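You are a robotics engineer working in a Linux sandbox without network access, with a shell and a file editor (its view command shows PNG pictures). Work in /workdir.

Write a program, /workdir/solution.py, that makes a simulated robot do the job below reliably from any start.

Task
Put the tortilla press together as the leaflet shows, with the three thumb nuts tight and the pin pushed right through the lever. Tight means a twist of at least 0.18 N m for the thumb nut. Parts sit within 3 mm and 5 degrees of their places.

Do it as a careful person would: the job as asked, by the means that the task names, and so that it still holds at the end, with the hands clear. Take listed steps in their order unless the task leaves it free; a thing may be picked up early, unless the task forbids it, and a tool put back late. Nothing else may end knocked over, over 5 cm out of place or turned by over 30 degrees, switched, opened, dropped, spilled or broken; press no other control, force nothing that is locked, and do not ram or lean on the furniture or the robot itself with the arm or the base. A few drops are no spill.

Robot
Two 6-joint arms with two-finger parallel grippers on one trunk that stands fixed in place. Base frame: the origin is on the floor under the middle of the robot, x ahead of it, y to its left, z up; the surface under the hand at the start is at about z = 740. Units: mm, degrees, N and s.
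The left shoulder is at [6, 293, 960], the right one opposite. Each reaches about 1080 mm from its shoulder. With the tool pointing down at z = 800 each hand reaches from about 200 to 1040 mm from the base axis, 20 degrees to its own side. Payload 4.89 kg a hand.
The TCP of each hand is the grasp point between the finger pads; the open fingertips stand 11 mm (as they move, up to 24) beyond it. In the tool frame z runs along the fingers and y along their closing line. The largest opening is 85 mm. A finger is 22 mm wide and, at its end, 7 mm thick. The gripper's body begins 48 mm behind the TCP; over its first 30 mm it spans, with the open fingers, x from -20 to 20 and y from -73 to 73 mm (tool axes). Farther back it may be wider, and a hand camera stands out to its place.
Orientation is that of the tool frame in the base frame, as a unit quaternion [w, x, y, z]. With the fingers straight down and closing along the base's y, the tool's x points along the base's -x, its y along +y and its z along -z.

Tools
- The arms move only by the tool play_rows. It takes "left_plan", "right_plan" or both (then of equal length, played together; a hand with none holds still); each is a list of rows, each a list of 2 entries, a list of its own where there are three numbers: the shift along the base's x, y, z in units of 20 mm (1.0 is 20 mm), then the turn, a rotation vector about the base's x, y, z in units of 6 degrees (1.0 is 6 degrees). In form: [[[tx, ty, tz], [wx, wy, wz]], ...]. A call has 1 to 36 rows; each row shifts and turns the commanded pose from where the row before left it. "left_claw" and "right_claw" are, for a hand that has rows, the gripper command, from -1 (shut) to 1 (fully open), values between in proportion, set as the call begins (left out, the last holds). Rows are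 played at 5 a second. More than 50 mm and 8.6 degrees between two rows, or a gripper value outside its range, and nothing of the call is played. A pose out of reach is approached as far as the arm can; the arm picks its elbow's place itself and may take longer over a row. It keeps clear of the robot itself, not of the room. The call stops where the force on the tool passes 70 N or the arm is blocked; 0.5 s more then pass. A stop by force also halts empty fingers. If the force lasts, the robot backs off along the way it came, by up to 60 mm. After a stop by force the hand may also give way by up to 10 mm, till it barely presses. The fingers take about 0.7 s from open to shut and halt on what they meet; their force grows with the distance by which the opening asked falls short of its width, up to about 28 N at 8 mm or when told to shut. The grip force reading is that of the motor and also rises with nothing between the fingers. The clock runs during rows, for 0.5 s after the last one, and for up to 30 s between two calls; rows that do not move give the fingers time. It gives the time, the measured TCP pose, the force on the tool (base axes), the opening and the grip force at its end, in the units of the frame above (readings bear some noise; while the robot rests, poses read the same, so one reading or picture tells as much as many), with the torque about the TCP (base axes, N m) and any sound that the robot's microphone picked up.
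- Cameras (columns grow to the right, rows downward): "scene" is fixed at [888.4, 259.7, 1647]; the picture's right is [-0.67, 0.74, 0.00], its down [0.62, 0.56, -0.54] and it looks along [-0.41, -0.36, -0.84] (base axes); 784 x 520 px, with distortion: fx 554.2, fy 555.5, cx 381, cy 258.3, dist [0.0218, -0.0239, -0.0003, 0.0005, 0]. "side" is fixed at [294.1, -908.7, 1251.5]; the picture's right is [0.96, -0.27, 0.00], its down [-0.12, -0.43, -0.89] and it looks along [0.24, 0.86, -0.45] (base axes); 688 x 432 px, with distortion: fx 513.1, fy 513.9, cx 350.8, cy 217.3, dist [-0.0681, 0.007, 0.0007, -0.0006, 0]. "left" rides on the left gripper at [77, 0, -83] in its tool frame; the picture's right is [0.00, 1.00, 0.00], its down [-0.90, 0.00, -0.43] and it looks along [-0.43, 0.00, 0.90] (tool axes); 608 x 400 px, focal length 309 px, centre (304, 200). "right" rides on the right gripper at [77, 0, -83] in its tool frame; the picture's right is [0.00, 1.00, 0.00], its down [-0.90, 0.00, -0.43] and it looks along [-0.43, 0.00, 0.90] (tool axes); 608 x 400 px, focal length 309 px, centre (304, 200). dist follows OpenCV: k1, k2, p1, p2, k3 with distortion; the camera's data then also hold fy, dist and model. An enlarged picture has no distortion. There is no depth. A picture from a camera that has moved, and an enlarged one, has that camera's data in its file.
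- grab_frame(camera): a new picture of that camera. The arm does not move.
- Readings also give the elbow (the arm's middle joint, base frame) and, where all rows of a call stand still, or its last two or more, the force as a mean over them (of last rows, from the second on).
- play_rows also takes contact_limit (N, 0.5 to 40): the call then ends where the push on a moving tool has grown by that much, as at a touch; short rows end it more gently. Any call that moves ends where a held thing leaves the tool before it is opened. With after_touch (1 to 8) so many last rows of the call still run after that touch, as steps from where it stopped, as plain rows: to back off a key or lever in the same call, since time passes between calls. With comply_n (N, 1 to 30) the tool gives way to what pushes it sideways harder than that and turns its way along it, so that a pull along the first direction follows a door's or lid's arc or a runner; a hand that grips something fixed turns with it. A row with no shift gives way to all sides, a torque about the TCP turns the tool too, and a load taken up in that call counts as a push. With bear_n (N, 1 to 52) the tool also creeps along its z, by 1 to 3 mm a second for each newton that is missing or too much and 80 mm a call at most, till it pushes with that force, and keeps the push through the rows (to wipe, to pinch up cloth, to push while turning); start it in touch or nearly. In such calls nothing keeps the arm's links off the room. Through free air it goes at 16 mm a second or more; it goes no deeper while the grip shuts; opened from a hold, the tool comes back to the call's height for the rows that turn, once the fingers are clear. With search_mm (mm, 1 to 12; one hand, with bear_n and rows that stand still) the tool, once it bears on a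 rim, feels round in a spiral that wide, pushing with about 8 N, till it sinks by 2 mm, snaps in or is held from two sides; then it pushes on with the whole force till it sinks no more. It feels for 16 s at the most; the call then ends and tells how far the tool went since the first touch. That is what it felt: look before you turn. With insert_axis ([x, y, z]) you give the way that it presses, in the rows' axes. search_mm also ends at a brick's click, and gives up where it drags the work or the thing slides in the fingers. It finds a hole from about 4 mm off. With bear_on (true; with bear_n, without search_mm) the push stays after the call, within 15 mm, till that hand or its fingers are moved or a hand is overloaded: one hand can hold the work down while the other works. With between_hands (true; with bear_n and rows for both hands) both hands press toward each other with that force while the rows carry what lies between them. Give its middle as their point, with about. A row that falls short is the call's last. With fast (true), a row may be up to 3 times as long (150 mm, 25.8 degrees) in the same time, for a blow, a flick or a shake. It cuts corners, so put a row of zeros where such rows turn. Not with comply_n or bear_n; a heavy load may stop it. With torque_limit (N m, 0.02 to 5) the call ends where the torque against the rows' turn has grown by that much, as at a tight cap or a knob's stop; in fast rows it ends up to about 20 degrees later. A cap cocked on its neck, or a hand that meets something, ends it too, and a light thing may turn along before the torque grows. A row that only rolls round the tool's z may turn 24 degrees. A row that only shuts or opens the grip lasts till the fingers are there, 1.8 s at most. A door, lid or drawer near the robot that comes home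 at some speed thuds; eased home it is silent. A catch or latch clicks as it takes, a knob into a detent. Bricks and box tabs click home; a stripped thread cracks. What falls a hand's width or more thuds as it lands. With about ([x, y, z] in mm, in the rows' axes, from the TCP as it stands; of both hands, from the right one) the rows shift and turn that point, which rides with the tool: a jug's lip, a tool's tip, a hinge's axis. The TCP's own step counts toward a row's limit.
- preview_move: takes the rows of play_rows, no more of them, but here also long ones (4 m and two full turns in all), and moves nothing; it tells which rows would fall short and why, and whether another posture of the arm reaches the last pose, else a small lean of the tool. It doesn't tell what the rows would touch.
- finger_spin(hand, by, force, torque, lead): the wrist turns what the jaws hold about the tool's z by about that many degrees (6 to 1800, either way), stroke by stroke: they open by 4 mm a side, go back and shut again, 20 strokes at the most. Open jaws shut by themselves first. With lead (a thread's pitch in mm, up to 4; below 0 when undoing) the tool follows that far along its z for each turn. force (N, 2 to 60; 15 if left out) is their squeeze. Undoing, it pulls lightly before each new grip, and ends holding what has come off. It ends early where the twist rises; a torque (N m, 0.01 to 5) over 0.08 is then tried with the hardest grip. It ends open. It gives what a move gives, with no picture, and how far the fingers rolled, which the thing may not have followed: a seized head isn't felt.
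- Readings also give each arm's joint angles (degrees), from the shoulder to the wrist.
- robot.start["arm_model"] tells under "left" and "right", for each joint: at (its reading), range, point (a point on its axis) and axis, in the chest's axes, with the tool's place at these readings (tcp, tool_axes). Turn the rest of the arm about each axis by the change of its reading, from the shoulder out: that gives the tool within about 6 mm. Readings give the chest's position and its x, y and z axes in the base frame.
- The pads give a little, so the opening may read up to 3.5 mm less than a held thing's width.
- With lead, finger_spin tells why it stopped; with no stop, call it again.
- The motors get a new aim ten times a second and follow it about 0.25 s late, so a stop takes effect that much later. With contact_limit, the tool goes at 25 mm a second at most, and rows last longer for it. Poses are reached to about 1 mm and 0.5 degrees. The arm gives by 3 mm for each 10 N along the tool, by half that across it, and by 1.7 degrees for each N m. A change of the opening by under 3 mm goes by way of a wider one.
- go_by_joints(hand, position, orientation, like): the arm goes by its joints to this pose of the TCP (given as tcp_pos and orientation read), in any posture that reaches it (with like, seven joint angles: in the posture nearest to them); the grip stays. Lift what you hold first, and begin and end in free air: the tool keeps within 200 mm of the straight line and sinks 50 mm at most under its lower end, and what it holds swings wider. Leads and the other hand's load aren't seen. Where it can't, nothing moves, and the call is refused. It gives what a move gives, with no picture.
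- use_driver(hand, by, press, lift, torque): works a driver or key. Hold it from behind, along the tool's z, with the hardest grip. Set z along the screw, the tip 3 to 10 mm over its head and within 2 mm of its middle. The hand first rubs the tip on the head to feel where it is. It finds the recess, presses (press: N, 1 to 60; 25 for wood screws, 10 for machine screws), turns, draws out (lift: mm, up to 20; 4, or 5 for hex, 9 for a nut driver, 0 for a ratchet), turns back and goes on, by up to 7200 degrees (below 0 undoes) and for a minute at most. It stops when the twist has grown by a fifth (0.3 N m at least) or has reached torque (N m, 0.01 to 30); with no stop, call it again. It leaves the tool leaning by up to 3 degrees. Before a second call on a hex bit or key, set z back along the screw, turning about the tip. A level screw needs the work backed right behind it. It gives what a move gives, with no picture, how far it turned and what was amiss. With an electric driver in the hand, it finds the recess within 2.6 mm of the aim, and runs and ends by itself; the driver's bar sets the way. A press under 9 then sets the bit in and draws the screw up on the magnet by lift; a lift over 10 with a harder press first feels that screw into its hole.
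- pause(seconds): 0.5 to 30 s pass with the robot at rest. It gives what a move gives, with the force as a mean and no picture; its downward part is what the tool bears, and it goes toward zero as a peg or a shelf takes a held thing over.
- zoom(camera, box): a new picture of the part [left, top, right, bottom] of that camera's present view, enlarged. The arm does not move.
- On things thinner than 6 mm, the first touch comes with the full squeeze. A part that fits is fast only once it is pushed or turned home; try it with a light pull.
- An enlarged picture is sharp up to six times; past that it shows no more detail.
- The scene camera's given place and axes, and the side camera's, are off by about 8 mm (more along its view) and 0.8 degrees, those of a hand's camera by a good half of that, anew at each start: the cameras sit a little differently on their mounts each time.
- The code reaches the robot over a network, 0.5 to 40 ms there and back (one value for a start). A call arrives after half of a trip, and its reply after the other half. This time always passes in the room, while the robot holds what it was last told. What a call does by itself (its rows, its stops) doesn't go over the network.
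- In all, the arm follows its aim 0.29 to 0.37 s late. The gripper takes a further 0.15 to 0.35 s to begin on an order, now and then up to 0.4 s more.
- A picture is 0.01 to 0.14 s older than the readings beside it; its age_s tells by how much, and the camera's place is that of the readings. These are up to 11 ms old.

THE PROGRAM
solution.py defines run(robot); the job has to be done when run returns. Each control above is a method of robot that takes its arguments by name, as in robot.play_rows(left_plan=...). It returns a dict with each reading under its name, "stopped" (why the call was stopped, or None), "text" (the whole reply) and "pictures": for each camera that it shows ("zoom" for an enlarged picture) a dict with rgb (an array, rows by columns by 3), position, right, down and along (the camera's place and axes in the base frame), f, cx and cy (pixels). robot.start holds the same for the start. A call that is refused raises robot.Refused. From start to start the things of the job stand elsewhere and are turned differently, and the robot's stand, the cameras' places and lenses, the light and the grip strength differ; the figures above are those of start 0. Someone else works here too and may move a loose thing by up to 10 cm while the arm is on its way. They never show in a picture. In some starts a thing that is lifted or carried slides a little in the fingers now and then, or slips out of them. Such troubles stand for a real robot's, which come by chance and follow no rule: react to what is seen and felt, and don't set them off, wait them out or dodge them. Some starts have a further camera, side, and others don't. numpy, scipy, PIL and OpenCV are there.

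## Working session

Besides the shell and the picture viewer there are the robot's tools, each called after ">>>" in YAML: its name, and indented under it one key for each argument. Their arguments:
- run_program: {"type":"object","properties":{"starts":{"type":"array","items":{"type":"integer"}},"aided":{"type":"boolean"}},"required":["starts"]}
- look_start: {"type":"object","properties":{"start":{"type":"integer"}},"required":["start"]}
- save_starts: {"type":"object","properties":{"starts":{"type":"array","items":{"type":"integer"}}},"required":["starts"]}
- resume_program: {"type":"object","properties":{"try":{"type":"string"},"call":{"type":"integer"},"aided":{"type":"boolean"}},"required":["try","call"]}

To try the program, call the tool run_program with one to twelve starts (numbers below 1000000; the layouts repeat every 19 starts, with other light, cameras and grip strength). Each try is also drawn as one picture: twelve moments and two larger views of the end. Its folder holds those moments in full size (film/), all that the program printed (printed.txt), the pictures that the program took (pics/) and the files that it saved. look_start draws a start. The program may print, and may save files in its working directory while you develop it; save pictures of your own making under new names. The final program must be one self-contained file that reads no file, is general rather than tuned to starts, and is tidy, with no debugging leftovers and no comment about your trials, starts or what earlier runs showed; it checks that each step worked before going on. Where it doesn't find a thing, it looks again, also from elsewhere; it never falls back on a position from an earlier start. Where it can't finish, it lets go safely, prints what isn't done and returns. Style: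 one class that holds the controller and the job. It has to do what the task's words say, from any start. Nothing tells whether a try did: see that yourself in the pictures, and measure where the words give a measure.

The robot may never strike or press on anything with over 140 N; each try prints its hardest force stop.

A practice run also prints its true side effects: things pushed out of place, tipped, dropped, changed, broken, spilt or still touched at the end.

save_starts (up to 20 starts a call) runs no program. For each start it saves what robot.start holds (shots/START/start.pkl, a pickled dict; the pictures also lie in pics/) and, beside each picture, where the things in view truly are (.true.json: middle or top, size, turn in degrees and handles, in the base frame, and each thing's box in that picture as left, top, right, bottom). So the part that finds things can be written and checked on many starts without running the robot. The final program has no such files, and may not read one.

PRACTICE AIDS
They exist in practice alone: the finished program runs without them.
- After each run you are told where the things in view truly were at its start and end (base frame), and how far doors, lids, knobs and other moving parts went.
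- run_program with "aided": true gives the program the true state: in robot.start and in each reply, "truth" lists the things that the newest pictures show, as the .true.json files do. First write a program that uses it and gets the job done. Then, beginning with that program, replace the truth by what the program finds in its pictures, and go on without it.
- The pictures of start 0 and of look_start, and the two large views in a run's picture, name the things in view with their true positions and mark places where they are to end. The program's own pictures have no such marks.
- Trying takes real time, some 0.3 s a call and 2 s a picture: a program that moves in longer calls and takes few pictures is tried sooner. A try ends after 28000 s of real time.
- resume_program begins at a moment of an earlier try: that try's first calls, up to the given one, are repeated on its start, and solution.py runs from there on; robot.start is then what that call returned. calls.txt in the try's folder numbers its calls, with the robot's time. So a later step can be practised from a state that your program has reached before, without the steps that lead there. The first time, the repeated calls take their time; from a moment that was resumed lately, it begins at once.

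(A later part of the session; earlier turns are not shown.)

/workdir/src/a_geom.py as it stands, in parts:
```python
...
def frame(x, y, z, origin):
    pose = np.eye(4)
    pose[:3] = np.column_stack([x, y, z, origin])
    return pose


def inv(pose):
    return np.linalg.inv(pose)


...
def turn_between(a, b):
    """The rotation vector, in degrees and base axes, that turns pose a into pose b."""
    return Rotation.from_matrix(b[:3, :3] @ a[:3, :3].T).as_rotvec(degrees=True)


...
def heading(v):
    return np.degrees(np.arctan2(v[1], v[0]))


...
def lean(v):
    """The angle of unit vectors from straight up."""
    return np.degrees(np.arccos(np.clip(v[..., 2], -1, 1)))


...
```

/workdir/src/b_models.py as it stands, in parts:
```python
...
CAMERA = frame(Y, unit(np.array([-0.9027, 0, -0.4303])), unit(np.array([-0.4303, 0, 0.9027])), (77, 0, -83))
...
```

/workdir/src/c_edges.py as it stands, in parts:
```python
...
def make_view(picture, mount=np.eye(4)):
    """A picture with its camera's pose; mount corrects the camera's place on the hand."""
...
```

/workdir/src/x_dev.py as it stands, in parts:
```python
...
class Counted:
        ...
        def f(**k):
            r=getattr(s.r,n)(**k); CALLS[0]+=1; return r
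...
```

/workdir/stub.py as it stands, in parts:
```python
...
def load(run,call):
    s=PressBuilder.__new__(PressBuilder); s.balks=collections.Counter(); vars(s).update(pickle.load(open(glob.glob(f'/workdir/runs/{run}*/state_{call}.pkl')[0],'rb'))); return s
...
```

```bash
cd /workdir && cut -c1-420 runs/036_start102/log.txt; python3 - <<'EOF'
exec(open('stub.py').read())
for d in sorted(glob.glob('runs/034*')+glob.glob('runs/031*')):
    sts=sorted(int(f.split('_')[-1][:-4]) for f in glob.glob(d+'/state_*'))
    s=load(os.path.basename(d),sts[len(sts)//2]); print(d,[(a.bias[:3].round(1).tolist(),a.mount[:3,3].round(1).tolist()) for a in s.arms])
import cv2
fs=sorted(f for f in glob.glob('runs/036_start102/pics/*.png'))
print(fs)
cv2.imwrite('view/a.png',np.hstack([cv2.imread(f) for f in fs if 'right' in f][-3:]))
EOF
```

```text
[0] ['clock: 325.0', 'right_tcp_pos: [564.1, -8.0, 839.3]', 'right_orientation: [0.003, -0.492, 0.87, 0.002]', 'right_contact_force: [-0.1, -0.3, 0.5]', 'right_mean force: [0.16, 0.1, 0.18]', 'right_torque: [-0.01, -0.02, -0.02]', 'right_finger_gap: 37.7', 'right_gripper_force: 0.0', 'right_joint angles: [27.3, 32.0, 0.0, 95.6, 127.9, 89.8, -31.7]', "right joints allow a turn about the tool's z of: [200.0, -140.0]"]
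[0] [565.4  -4.3 831.8][-88.5 156.4   0.3]
[0] ['clock: 331.1', 'right_tcp_pos: [564.4, -8.2, 839.8]', 'right_orientation: [0.002, -0.492, 0.87, 0.001]', 'right_contact_force: [-0.3, -0.7, 2.3]', 'right_mean force: [0.6, -0.62, 1.75]', 'right_torque: [-0.01, 0.0, -0.02]', 'right_finger_gap: 0.0', 'right_gripper_force: 10.8', 'right_joint angles: [27.3, 32.0, 0.0, 95.6, 127.8, 89.8, -31.7]', "right joints allow a turn about the tool's z of: [200.0, -140.0]"]
[0] ['clock: 332.0', 'right_tcp_pos: [564.1, -8.1, 839.8]', 'right_orientation: [0.002, -0.465, 0.885, 0.001]', 'right_contact_force: [-0.8, -0.2, 0.7]', 'right_torque: [-0.01, 0.02, 0.0]', 'right_finger_gap: 0.0', 'right_gripper_force: 17.6', 'right_joint angles: [27.3, 32.0, 0.0, 95.6, 127.8, 89.8, -28.1]', "right joints allow a turn about the tool's z of: [200.0, -140.0]", 'stopped in row 2 (right hand): the held 
[0] ['clock: 333.1', 'right_tcp_pos: [564.2, -8.1, 839.8]', 'right_orientation: [0.002, -0.348, 0.938, 0.001]', 'right_contact_force: [-0.1, -0.7, -0.2]', 'right_torque: [0.01, 0.01, 0.0]', 'right_finger_gap: 0.0', 'right_gripper_force: 17.1', 'right_joint angles: [27.4, 32.0, 0.0, 95.6, 127.8, 89.9, -13.3]', "right joints allow a turn about the tool's z of: [180.0, -160.0]"]
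[0] ['clock: 334.1', 'right_tcp_pos: [564.2, -8.1, 839.8]', 'right_orientation: [0.003, -0.223, 0.975, 0.0]', 'right_contact_force: [0.6, 0.7, -0.6]', 'right_torque: [-0.02, 0.0, 0.01]', 'right_finger_gap: 0.0', 'right_gripper_force: 17.1', 'right_joint angles: [27.4, 32.0, 0.0, 95.6, 127.8, 90.0, 1.6]', "right joints allow a turn about the tool's z of: [170.0, -170.0]"]
[0] ['clock: 335.2', 'right_tcp_pos: [564.2, -8.1, 839.8]', 'right_orientation: [0.003, -0.091, 0.996, 0.0]', 'right_contact_force: [0.2, -0.2, 0.3]', 'right_torque: [-0.03, 0.01, -0.01]', 'right_finger_gap: 0.0', 'right_gripper_force: 17.0', 'right_joint angles: [27.4, 32.0, 0.0, 95.6, 127.8, 90.1, 17.0]', "right joints allow a turn about the tool's z of: [150.0, -190.0]"]
runs/031_start74 [([-0.6, -0.8, 0.1], [-6.0, 0.7, -7.5]), ([-0.1, 1.5, -0.1], [-0.2, 0.5, -14.6])]
runs/031_start77 [([0.8, -0.8, 0.0], [-2.4, 4.3, 2.0]), ([0.1, 0.3, 1.1], [-0.2, 1.2, -5.5])]
runs/031_start78 [([-0.3, 1.1, 0.1], [1.6, 0.6, -3.6]), ([0.5, -0.2, 1.4], [0.3, -1.6, -1.6])]
runs/031_start79 [([0.8, 0.1, 0.1], [0.3, 2.7, 1.1]), ([-0.2, 0.1, 0.9], [0.2, -0.6, -2.1])]
runs/031_start80 [([0.1, -0.8, -0.4], [-5.5, -1.4, 5.4]), ([-0.4, -0.8, 0.7], [-0.3, 7.1, 8.1])]
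runs/031_start81 [([0.2, -0.3, 0.1], [1.4, 0.3, -5.0]), ([-0.1, 0.8, 1.1], [-0.9, 1.7, -9.2])]
runs/031_start83 [([-0.5, 1.1, 0.4], [2.4, 2.7, 1.0]), ([0.4, 0.1, 1.5], [-1.7, 2.8, 4.2])]
runs/031_start85 [([-0.6, -0.4, -0.1], [5.5, -1.0, 1.6]), ([0.2, 0.9, 1.3], [-2.2, -1.3, 0.3])]
runs/031_start86 [([-0.2, 0.3, -0.1], [2.0, 2.0, -7.5]), ([0.5, -0.1, 0.8], [0.1, 2.9, -8.1])]
runs/031_start87 [([-0.3, 0.3, 0.0], [-1.5, -3.9, -2.8]), ([0.3, -0.1, 1.0], [-0.3, -1.2, 4.5])]
runs/034_start100 [([0.2, 1.1, 0.2], [-2.7, -1.3, -2.2]), ([0.8, 0.0, -0.3], [1.3, 1.3, -15.2])]
runs/034_start101 [([0.3, -0.6, -0.1], [-3.7, -3.7, -3.8]), ([0.0, 0.4, 1.6], [-5.5, -3.0, 1.6])]
runs/034_start102 [([3.3, 1.4, -7.1], [0.0, 3.5, -21.7]), ([0.7, -0.1, 1.0], [-0.5, -6.1, -12.4])]
runs/034_start103 [([1.0, 0.2, 0.3], [-1.6, -3.1, -5.4]), ([-0.1, -0.3, 1.2], [-3.6, 3.4, -6.9])]
runs/034_start75 [([-0.1, 0.9, 0.0], [-3.7, -1.4, -2.5]), ([0.1, -0.1, 0.8], [6.4, 2.3, -11.2])]
runs/034_start93 [([0.6, -0.7, -0.3], [-0.9, -4.8, -4.4]), ([-0.6, -0.0, 1.1], [-4.0, 2.2, 6.1])]
runs/034_start94 [([-0.4, -1.0, -0.0], [-0.0, -3.2, -4.5]), ([0.3, 0.7, 1.6], [-1.2, 3.3, -2.2])]
runs/034_start96 [([-0.4, 0.1, 0.3], [-1.6, -2.0, -8.9]), ([0.7, 0.4, 0.9], [2.8, 1.8, 0.5])]
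runs/034_start98 [([-0.6, 0.9, 0.5], [-4.3, -1.2, -2.0]), ([0.4, -0.1, 1.8], [-5.1, -0.2, -2.4])]
runs/034_start99 [([0.2, -0.7, 0.3], [0.9, -2.5, 1.9]), ([-0.7, 0.3, 1.5], [-2.2, 0.6, -10.2])]
['runs/036_start102/pics/186_right.png', 'runs/036_start102/pics/188_right.png', 'runs/036_start102/pics/193_right.png']
```

View /workdir/view/a.png

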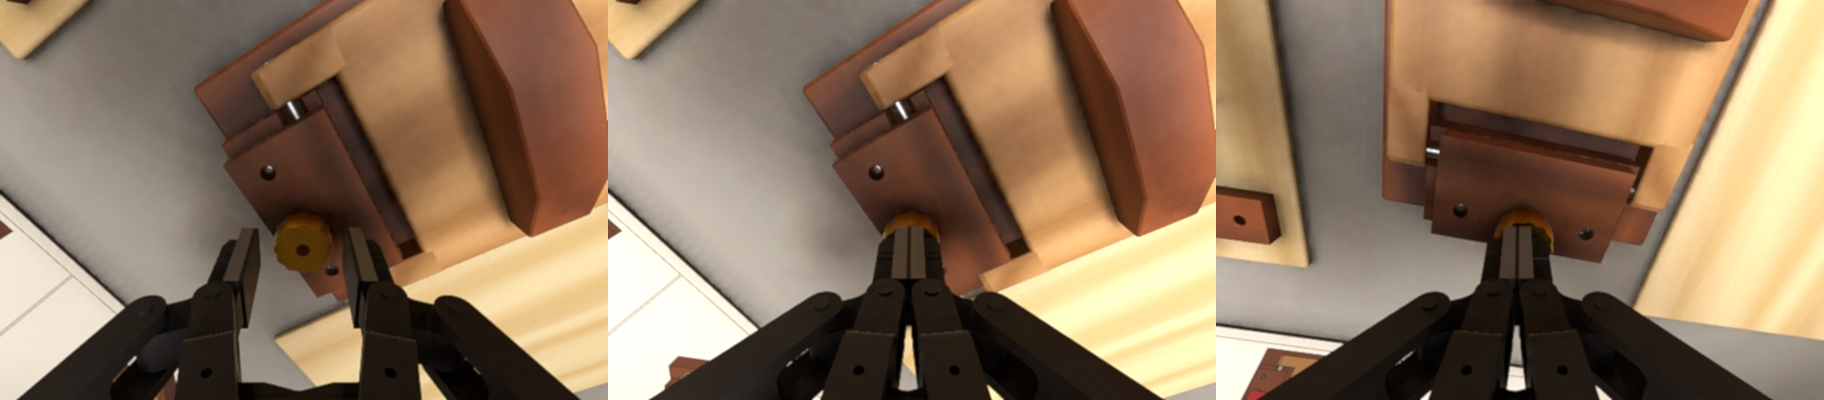

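```bash
cd /workdir && cat > t38.py <<'EOF'
exec(open('stub.py').read())
def pics(run):
    d=glob.glob(f'/workdir/runs/{run}*')[0]
    calls=[int(l.split()[0]) for l in open(d+'/calls.txt') if l.split()[0].isdigit() and l.split()[-1] in('zoom','grab_frame')]
    fs=sorted([f for f in glob.glob(d+'/pics/*.json') if not os.path.basename(f).startswith('000')],key=lambda f:int(os.path.basename(f).split('_')[0]))
    return dict(zip(calls,fs))
for run in ('034_start102','034_start101','034_start99','034_start98'):
    P=pics(run); print(run)
    for st in sorted(int(f.split('_')[-1][:-4]) for f in glob.glob(f'runs/{run}/state_*'))[:14]:
        s=load(run,st); k=max(c for c in P if c<=st); p=json.load(open(P[k])); p['rgb']=np.zeros((4,4,3)); T=make_view(p).told@inv(CAMERA)
        print('  ',st,s.arm.side,T[:3,3].round(),round(heading(-T[:3,0])),round(lean(-T[:3,2])),'base',s.arm.bias[:3].round(1),'tool',(s.arm.bias[:3]@T[:3,:3]).round(1),(s.arm.bias[3:]@T[:3,:3]).round(2))
for d in sorted(glob.glob('shots/*'),key=lambda d:int(d.split('/')[-1])):
    S=pickle.load(open(d+'/start.pkl','rb')); out=[]
    for side in ('right','left'):
        w,x,y,z=S[side+'_orientation']; T=frame(*Rotation.from_quat([x,y,z,w]).as_matrix().T,S[side+'_tcp_pos'])
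        out.append((inv(T)@make_view(S['pictures'][side]).told)[:3,3].round(1))
    print(d,*out)
EOF
python3 t38.py
```

```text
034_start102
   46 left [450. -65. 953.] 80 4 base [ 0.2 -0.3  1.1] tool [ 0.1 -0.2 -1.1] [-0.05 -0.03  0.05]
   71 left [453.  -2. 837.] -92 0 base [ 0.3 -0.4  1.1] tool [-0.4  0.3 -1.1] [-0.03 -0.1  -0.04]
   80 left [433. -29. 932.] 45 3 base [0.5 0.  0.9] tool [-0.4 -0.3 -0.9] [-0.02  0.06  0.02]
   105 left [556.  -5. 839.] 89 0 base [ 0.3 -0.3  1.2] tool [ 0.3 -0.3 -1.2] [-0.06  0.06  0.03]
   114 left [530. -31. 930.] 45 3 base [ 0.7 -0.1  1. ] tool [-0.5 -0.5 -1. ] [ 0.08  0.04 -0.08]
   141 right [566.  -4. 839.] 14 0 base [ 3.   1.3 -7.6] tool [-3.2  0.6  7.6] [ 0.03  0.09 -0.04]
   158 right [563.  -4. 876.] 59 0 base [ 1.5  3.6 -7.3] tool [-3.9  0.7  7.3] [0.04 0.06 0.  ]
   166 right [542. -34. 927.] 75 3 base [ 0.8  4.3 -7.3] tool [-4.   0.4  7.5] [ 0.03 -0.04  0.02]
   181 right [566.  -4. 877.] 59 0 base [ 1.3  3.8 -7.6] tool [-3.8  0.9  7.6] [ 0.05 -0.01  0.03]
   189 right [522.  -8. 929.] 15 2 base [ 3.6  1.4 -7.2] tool [-3.5  0.4  7.3] [0.16 0.03 0.09]
   205 right [563.  -3. 876.] 59 0 base [ 1.2  3.4 -7.2] tool [-3.6  0.8  7.2] [0.13 0.03 0.03]
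   213 right [530. -23. 928.] 45 2 base [ 2.   3.5 -7.4] tool [-3.5  1.   7.6] [ 0.02 -0.02  0.08]
   229 right [564.  -5. 877.] 59 0 base [ 1.   3.8 -7.4] tool [-3.8  1.1  7.4] [-0.01  0.07 -0.08]
   237 right [542. -35. 929.] 75 2 base [ 0.6  4.4 -7.4] tool [-4.1  0.5  7.6] [0.   0.03 0.07]
034_start101
   46 left [610. -77. 955.] 80 5 base [-0.2  0.4  1.6] tool [-0.5  0.2 -1.6] [ 0.1  -0.09  0.1 ]
   74 left [621. -15. 835.] 80 1 base [-0.   0.8  1.5] tool [-0.8  0.2 -1.5] [ 0.14 -0.1  -0.12]
   83 left [588. -40. 932.] 45 2 base [-0.2  0.6  1.4] tool [-0.3  0.6 -1.4] [ 0.   -0.04  0.01]
   110 left [518.   1. 839.] 81 0 base [0.1 0.9 1.3] tool [-0.9  0.1 -1.3] [ 0.05 -0.08 -0.04]
   119 left [492. -25. 930.] 45 3 base [0.  0.4 1.6] tool [-0.4  0.3 -1.6] [ 0.1  -0.14 -0.01]
   151 right [509.   3. 836.] 36 0 base [ 0.1 -0.7  0. ] tool [ 0.3 -0.6 -0. ] [ 0.15 -0.12 -0.08]
   238 right [508.   1. 876.] 61 0 base [ 0.5 -0.8  0.1] tool [ 0.5 -0.8 -0.1] [ 0.13 -0.09 -0.  ]
   247 right [481. -24. 951.] 45 3 base [ 0.6 -0.8  0.3] tool [ 0.1 -1.  -0.3] [ 0.07 -0.17 -0.08]
   275 right [727. -35. 846.] 81 0 base [ 0.6 -0.5  0.4] tool [ 0.4 -0.7 -0.4] [ 0.16 -0.07 -0.08]
   284 right [702. -60. 947.] 45 3 base [ 0.6 -1.   0.5] tool [ 0.3 -1.2 -0.5] [ 0.1  -0.08 -0.03]
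   311 right [719. -93. 822.] 65 0 base [ 0.5 -0.8  0.5] tool [ 0.5 -0.8 -0.5] [ 0.06 -0.11 -0.06]
   402 right [718. -96. 861.] 110 0 base [ 0.3 -0.6 -0.1] tool [ 0.7 -0.1  0.1] [ 0.13  0.02 -0.07]
   411 right [ 692. -123.  932.] 45 3 base [ 0.5 -0.6  0.2] tool [ 0.  -0.8 -0.2] [ 0.15 -0.18 -0.  ]
   436 right [737.  23. 822.] 66 0 base [ 0.5 -0.7  0.1] tool [ 0.5 -0.8 -0.1] [ 0.08 -0.1  -0.01]
034_start99
   46 left [617. -16. 954.] 80 4 base [-0.5  0.5  1.5] tool [-0.5  0.6 -1.5] [-0.04 -0.02 -0.08]
   70 left [628.  43. 836.] -86 1 base [-0.3  0.4  1.5] tool [ 0.4 -0.2 -1.5] [-0.02 -0.04 -0.1 ]
   79 left [608.  19. 934.] 45 3 base [-0.5  0.6  1.4] tool [-0.1  0.8 -1.4] [ 0.01  0.03 -0.1 ]
   105 left [731.  51. 839.] -86 0 base [-0.4  0.3  1.7] tool [ 0.3 -0.4 -1.7] [-0.   -0.07 -0.16]
   114 left [705.  24. 930.] 45 2 base [-0.7  0.3  1.5] tool [ 0.2  0.7 -1.5] [-0.05 -0.07 -0.14]
   146 right [744.  49. 839.] 19 1 base [ 0.8 -0.8 -0. ] tool [-0.4 -1.   0. ] [ 0.   -0.01 -0.1 ]
   235 right [743.  49. 879.] 54 0 base [ 0.7 -0.8  0.2] tool [ 0.2 -1.  -0.2] [-0.08 -0.07 -0.08]
   244 right [715.  22. 949.] 45 3 base [ 0.9 -0.6  0.1] tool [-0.2 -1.  -0.1] [-0.02 -0.01 -0.04]
   271 right [520.  35. 866.] 4 1 base [ 0.4 -0.7 -0.3] tool [-0.4 -0.7  0.3] [ 0.03  0.05 -0.08]
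   279 right [494.   9. 946.] 45 2 base [ 0.3 -0.5  0. ] tool [ 0.2 -0.6 -0. ] [-0.05  0.04 -0.08]
   310 right [514.  96. 823.] 79 0 base [ 0.2 -0.7  0.3] tool [ 0.6 -0.3 -0.3] [ 0.04  0.07 -0.1 ]
   397 right [514.  94. 861.] 124 0 base [ 0.6 -1.   0.3] tool [ 1.1  0.1 -0.3] [ 0.03  0.03 -0.03]
   406 right [489.  69. 934.] 45 2 base [ 0.5 -0.7 -0.2] tool [ 0.2 -0.8  0.2] [-0.03  0.07 -0.16]
   431 right [523. -26. 827.] 79 0 base [ 0.5 -0.7 -0. ] tool [ 0.6 -0.7  0. ] [-0.01 -0.04 -0.1 ]
034_start98
   46 left [681. -21. 954.] 80 4 base [0.7 0.  1.3] tool [-0.2 -0.6 -1.3] [-0.05 -0.08  0.01]
   65 left [599. 271. 816.] -90 0 base [ 0.5 -0.3  1.3] tool [-0.3  0.5 -1.3] [ 0.08  0.16 -0.01]
   90 left [691.  38. 836.] -87 0 base [ 0.4 -0.4  1.1] tool [-0.4  0.4 -1.1] [0.01 0.16 0.04]
   99 left [685.   6. 935.] 75 3 base [0.7 0.1 1.3] tool [-0.4 -0.7 -1.3] [-0.02 -0.13  0.07]
   125 left [793.  44. 837.] -87 0 base [ 0.2 -0.4  1.2] tool [-0.4  0.2 -1.2] [0.02 0.14 0.08]
   134 left [768.  19. 929.] 45 3 base [ 0.4 -0.1  1.8] tool [-0.3 -0.4 -1.8] [ 0.01 -0.1   0.05]
   160 right [803.  45. 837.] 18 0 base [-0.4  1.2 -0.1] tool [0.  1.3 0.1] [-0.07  0.07  0.06]
   275 right [801.  45. 878.] 52 0 base [-0.5  1.1  0.1] tool [-0.5  1.1 -0.1] [-0.09 -0.07  0.03]
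   284 right [777.  20. 948.] 45 2 base [-0.1  0.9  0.2] tool [-0.5  0.7 -0.2] [-0.13 -0.12  0.07]
   312 right [578.  35. 864.] 2 1 base [-0.2  0.9  0.1] tool [ 0.2  0.9 -0.1] [-0.11  0.05 -0.05]
   320 right [550.   9. 946.] 45 2 base [-0.2  0.8  0.3] tool [-0.5  0.7 -0.2] [ 0.   -0.08  0.06]
   349 right [575.  94. 822.] 77 0 base [-0.3  1.   0.1] tool [-0.9  0.5 -0.1] [-0.   -0.15 -0.07]
   441 right [575.  96. 861.] 122 0 base [-0.6  0.9  0.5] tool [-1.1  0.1 -0.5] [ 0.01 -0.12 -0.03]
   450 right [549.  69. 932.] 45 3 base [-0.4  1.4  0. ] tool [-0.7  1.2 -0. ] [-0.02 -0.09  0.04]
shots/0 [ 76.8  -0.8 -83. ] [ 77.4   0.3 -84.5]
shots/1 [ 76.5  -0.6 -82.9] [ 77.2   0.7 -84. ]
shots/2 [ 76.2  -0.2 -83.2] [ 77.3   0.2 -84.2]
shots/3 [ 77.9  -0.1 -83.3] [ 76.3   0.6 -84.6]
shots/4 [ 75.8   0.4 -82.9] [ 77.2  -0.2 -84.3]
shots/5 [ 76.    0.2 -83. ] [ 77.1  -0.2 -84.2]
shots/6 [ 77.5   0.3 -83.1] [ 76.2   0.  -84. ]
shots/7 [ 77.5  -0.9 -83. ] [ 76.7   0.5 -84.4]
shots/8 [ 76.1   0.7 -83.3] [ 77.7  -0.6 -84.1]
shots/9 [ 76.4   0.8 -83.1] [ 76.8  -0.5 -84.3]
shots/10 [ 76.3  -0.3 -83.3] [ 77.1   0.  -84.1]
shots/11 [ 77.2   0.2 -83. ] [ 76.5  -0.1 -84. ]
shots/12 [ 76.8   0.8 -83.1] [ 76.1  -0.4 -84. ]
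shots/13 [ 76.5  -0.7 -83.1] [ 77.3   0.1 -84. ]
shots/14 [ 76.4   0.8 -83.3] [ 77.   -0.4 -84.2]
shots/15 [ 76.2  -0.6 -83.2] [ 77.2   0.1 -84.3]
shots/16 [ 77.2  -0.8 -82.9] [ 76.7   0.8 -83.8]
shots/17 [ 77.6  -0.4 -82.9] [ 76.6   0.5 -84.4]
shots/18 [ 76.1  -0.5 -83. ] [ 77.6   0.  -84.4]
```

>>> save_starts:
  starts: [102,104,105,106,107,108,109,110,111,112,113,114,115,116,117,118,119,120,121,122]

```text
shots/102: start.pkl, pics/000_scene.true.json, pics/000_right.true.json, pics/000_left.true.json, pics/000_side.true.json
shots/104: start.pkl, pics/000_scene.true.json, pics/000_right.true.json, pics/000_left.true.json, pics/000_side.true.json
shots/105: start.pkl, pics/000_scene.true.json, pics/000_right.true.json, pics/000_left.true.json, pics/000_side.true.json
shots/106: start.pkl, pics/000_scene.true.json, pics/000_right.true.json, pics/000_left.true.json, pics/000_side.true.json
shots/107: start.pkl, pics/000_scene.true.json, pics/000_right.true.json, pics/000_left.true.json, pics/000_side.true.json
shots/108: start.pkl, pics/000_scene.true.json, pics/000_right.true.json, pics/000_left.true.json, pics/000_side.true.json
shots/109: start.pkl, pics/000_scene.true.json, pics/000_right.true.json, pics/000_left.true.json, pics/000_side.true.json
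shots/110: start.pkl, pics/000_scene.true.json, pics/000_right.true.json, pics/000_left.true.json, pics/000_side.true.json
shots/111: start.pkl, pics/000_scene.true.json, pics/000_right.true.json, pics/000_left.true.json, pics/000_side.true.json
shots/112: start.pkl, pics/000_scene.true.json, pics/000_right.true.json, pics/000_left.true.json, pics/000_side.true.json
shots/113: start.pkl, pics/000_scene.true.json, pics/000_right.true.json, pics/000_left.true.json, pics/000_side.true.json
shots/114: start.pkl, pics/000_scene.true.json, pics/000_right.true.json, pics/000_left.true.json, pics/000_side.true.json
shots/115: start.pkl, pics/000_scene.true.json, pics/000_right.true.json, pics/000_left.true.json, pics/000_side.true.json
shots/116: start.pkl, pics/000_scene.true.json, pics/000_right.true.json, pics/000_left.true.json, pics/000_side.true.json
shots/117: start.pkl, pics/000_scene.true.json, pics/000_right.true.json, pics/000_left.true.json, pics/000_side.true.json
shots/118: start.pkl, pics/000_scene.true.json, pics/000_right.true.json, pics/000_left.true.json, pics/000_side.true.json
shots/119: start.pkl, pics/000_scene.true.json, pics/000_right.true.json, pics/000_left.true.json, pics/000_side.true.json
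shots/120: start.pkl, pics/000_scene.true.json, pics/000_right.true.json, pics/000_left.true.json, pics/000_side.true.json
shots/121: start.pkl, pics/000_scene.true.json, pics/000_right.true.json, pics/000_left.true.json, pics/000_side.true.json
shots/122: start.pkl, pics/000_scene.true.json, pics/000_right.true.json, pics/000_left.true.json, pics/000_side.true.json
```

```bash
cd /workdir && cat > t39.py <<'EOF'
exec(open('stub.py').read())
for d in sorted(glob.glob('shots/*'),key=lambda d:int(d.split('/')[-1]))[19:]:
    S=pickle.load(open(d+'/start.pkl','rb')); out=[]
    for side in ('right','left'):
        w,x,y,z=S[side+'_orientation']; T=frame(*Rotation.from_quat([x,y,z,w]).as_matrix().T,S[side+'_tcp_pos'])
        M=inv(T)@make_view(S['pictures'][side]).told
        out+= [M[:3,3].round(1), turn_between(CAMERA,M).round(1), S['pictures'][side]['f']]
    print(d,*out)
ims=[]
for k in (102,104,121):
    S=pickle.load(open(f'shots/{k}/start.pkl','rb')); ims.append(S['pictures']['right']['rgb'][:,:,::-1])
cv2.imwrite('view/a.png',np.hstack(ims))
print(S['text'][:1500]); print(S['pictures']['right'].keys())
EOF
python3 t39.py
```

```text
shots/102 [ 73.9   0.7 -75.7] [ 0.1  0.  -0. ] 308.7 [ 76.4   0.  -84. ] [0.1 0.  0. ] 308.7
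shots/104 [ 79.   -0.4 -82.2] [-0.1 -0.1 -0. ] 308.7 [ 76.6   0.1 -84.2] [-0.1 -0.1  0. ] 308.7
shots/105 [ 77.5  -1.  -83.1] [-0. -0.  0.] 308.7 [ 76.9   0.5 -84.2] [-0.  0. -0.] 308.7
shots/106 [ 76.3   0.7 -82.9] [-0. -0. -0.] 308.7 [ 77.   -0.5 -84.3] [-0.  0. -0.] 308.7
shots/107 [ 76.1   0.4 -83.1] [ 0.1  0.1 -0. ] 308.7 [ 77.   -0.7 -84.1] [ 0.1  0.  -0. ] 308.7
shots/108 [ 77.    0.7 -83. ] [ 0.  0. -0.] 308.7 [ 76.4  -0.1 -84.1] [ 0.   0.1 -0. ] 308.7
shots/109 [ 77.    0.9 -83.2] [-0. -0. -0.] 308.7 [ 76.5  -0.5 -84.3] [-0.  -0.1  0.1] 308.7
shots/110 [ 76.8   0.8 -83. ] [ 0. -0. -0.] 308.7 [ 76.7  -0.4 -84.1] [ 0. -0. -0.] 308.7
shots/111 [ 76.5  -0.3 -82.8] [ 0.   0.1 -0. ] 308.7 [ 77.4   0.2 -83.9] [ 0.   0.  -0.1] 308.7
shots/112 [ 76.4  -0.2 -83. ] [ 0.   0.1 -0.1] 308.7 [ 77.4  -0.  -84.1] [ 0.  0. -0.] 308.7
shots/113 [ 78.    0.4 -82.4] [-0.1  0.2  0. ] 308.7 [ 76.5  -0.3 -83.8] [-0.1  0.2  0. ] 308.7
shots/114 [ 76.3   0.2 -82.9] [ 0.1 -0.   0. ] 308.7 [ 77.   -0.4 -84. ] [ 0.1 -0.  -0. ] 308.7
shots/115 [ 77.1   0.4 -83.2] [ 0.1 -0.1  0. ] 308.7 [ 76.9  -0.4 -84.1] [ 0.1 -0.1  0. ] 308.7
shots/116 [ 77.8   0.3 -83.2] [-0.1 -0.1 -0. ] 308.7 [ 76.5   0.1 -84.6] [-0. -0. -0.] 308.7
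shots/117 [ 76.6   0.5 -83.3] [0.1 0.1 0.1] 308.7 [ 76.9  -0.8 -84. ] [0.1 0.  0.1] 308.7
shots/118 [ 77.    0.6 -83. ] [-0.1  0.  -0. ] 308.7 [ 76.7  -0.5 -84. ] [-0.1  0.   0. ] 308.7
shots/119 [ 77.9   0.4 -82.8] [-0.1  0.   0.1] 308.7 [ 76.3  -0.1 -84.4] [-0.  0.  0.] 308.7
shots/120 [ 76.7  -1.1 -83. ] [ 0. -0.  0.] 308.7 [ 76.9   0.5 -84.4] [0. 0. 0.] 308.7
shots/121 [ 77.6  -0.5 -83. ] [ 0.1 -0.  -0.1] 308.7 [ 76.1   0.5 -84.5] [ 0.1  0.  -0. ] 308.7
shots/122 [ 75.8   0.6 -83. ] [-0.1 -0.1  0. ] 308.7 [ 77.   -0.6 -84.2] [-0.1 -0.1  0. ] 308.7
clock: 0.0
left_tcp_pos: [552.6, 92.4, 1005.9]
left_orientation: [0.0, 0.0, 1.0, 0.0]
left_contact_force: [-0.2, 0.4, -0.7]
left_torque: [0.01, 0.03, 0.01]
left_finger_gap: 85.3
left_gripper_force: 0.1
left_joint angles: [20.5, 14.2, 0.0, 94.2, 108.4, 90.0, 20.5]
left_elbow: [152.0, 377.8, 1369.8]
right_tcp_pos: [599.1, -402.4, 1063.2]
right_orientation: [0.0, 0.0, 1.0, 0.0]
right_contact_force: [0.0, 0.1, -0.6]
right_torque: [0.01, 0.02, 0.0]
right_finger_gap: 85.2
right_gripper_force: 0.0
right_joint angles: [-12.5, 5.2, 0.0, 96.3, 101.5, 90.0, -12.5]
right_elbow: [99.7, -421.3, 1383.3]
chest position: [0.0, 0.1, 960.1]
chest axes: [[1.0, 0.0, 0.0], [0.0, 1.0, 0.0], [0.0, 0.0, 1.0]]
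dict_keys(['position', 'right', 'down', 'along', 'f', 'cx', 'cy', 'age_s', 'rgb'])
```

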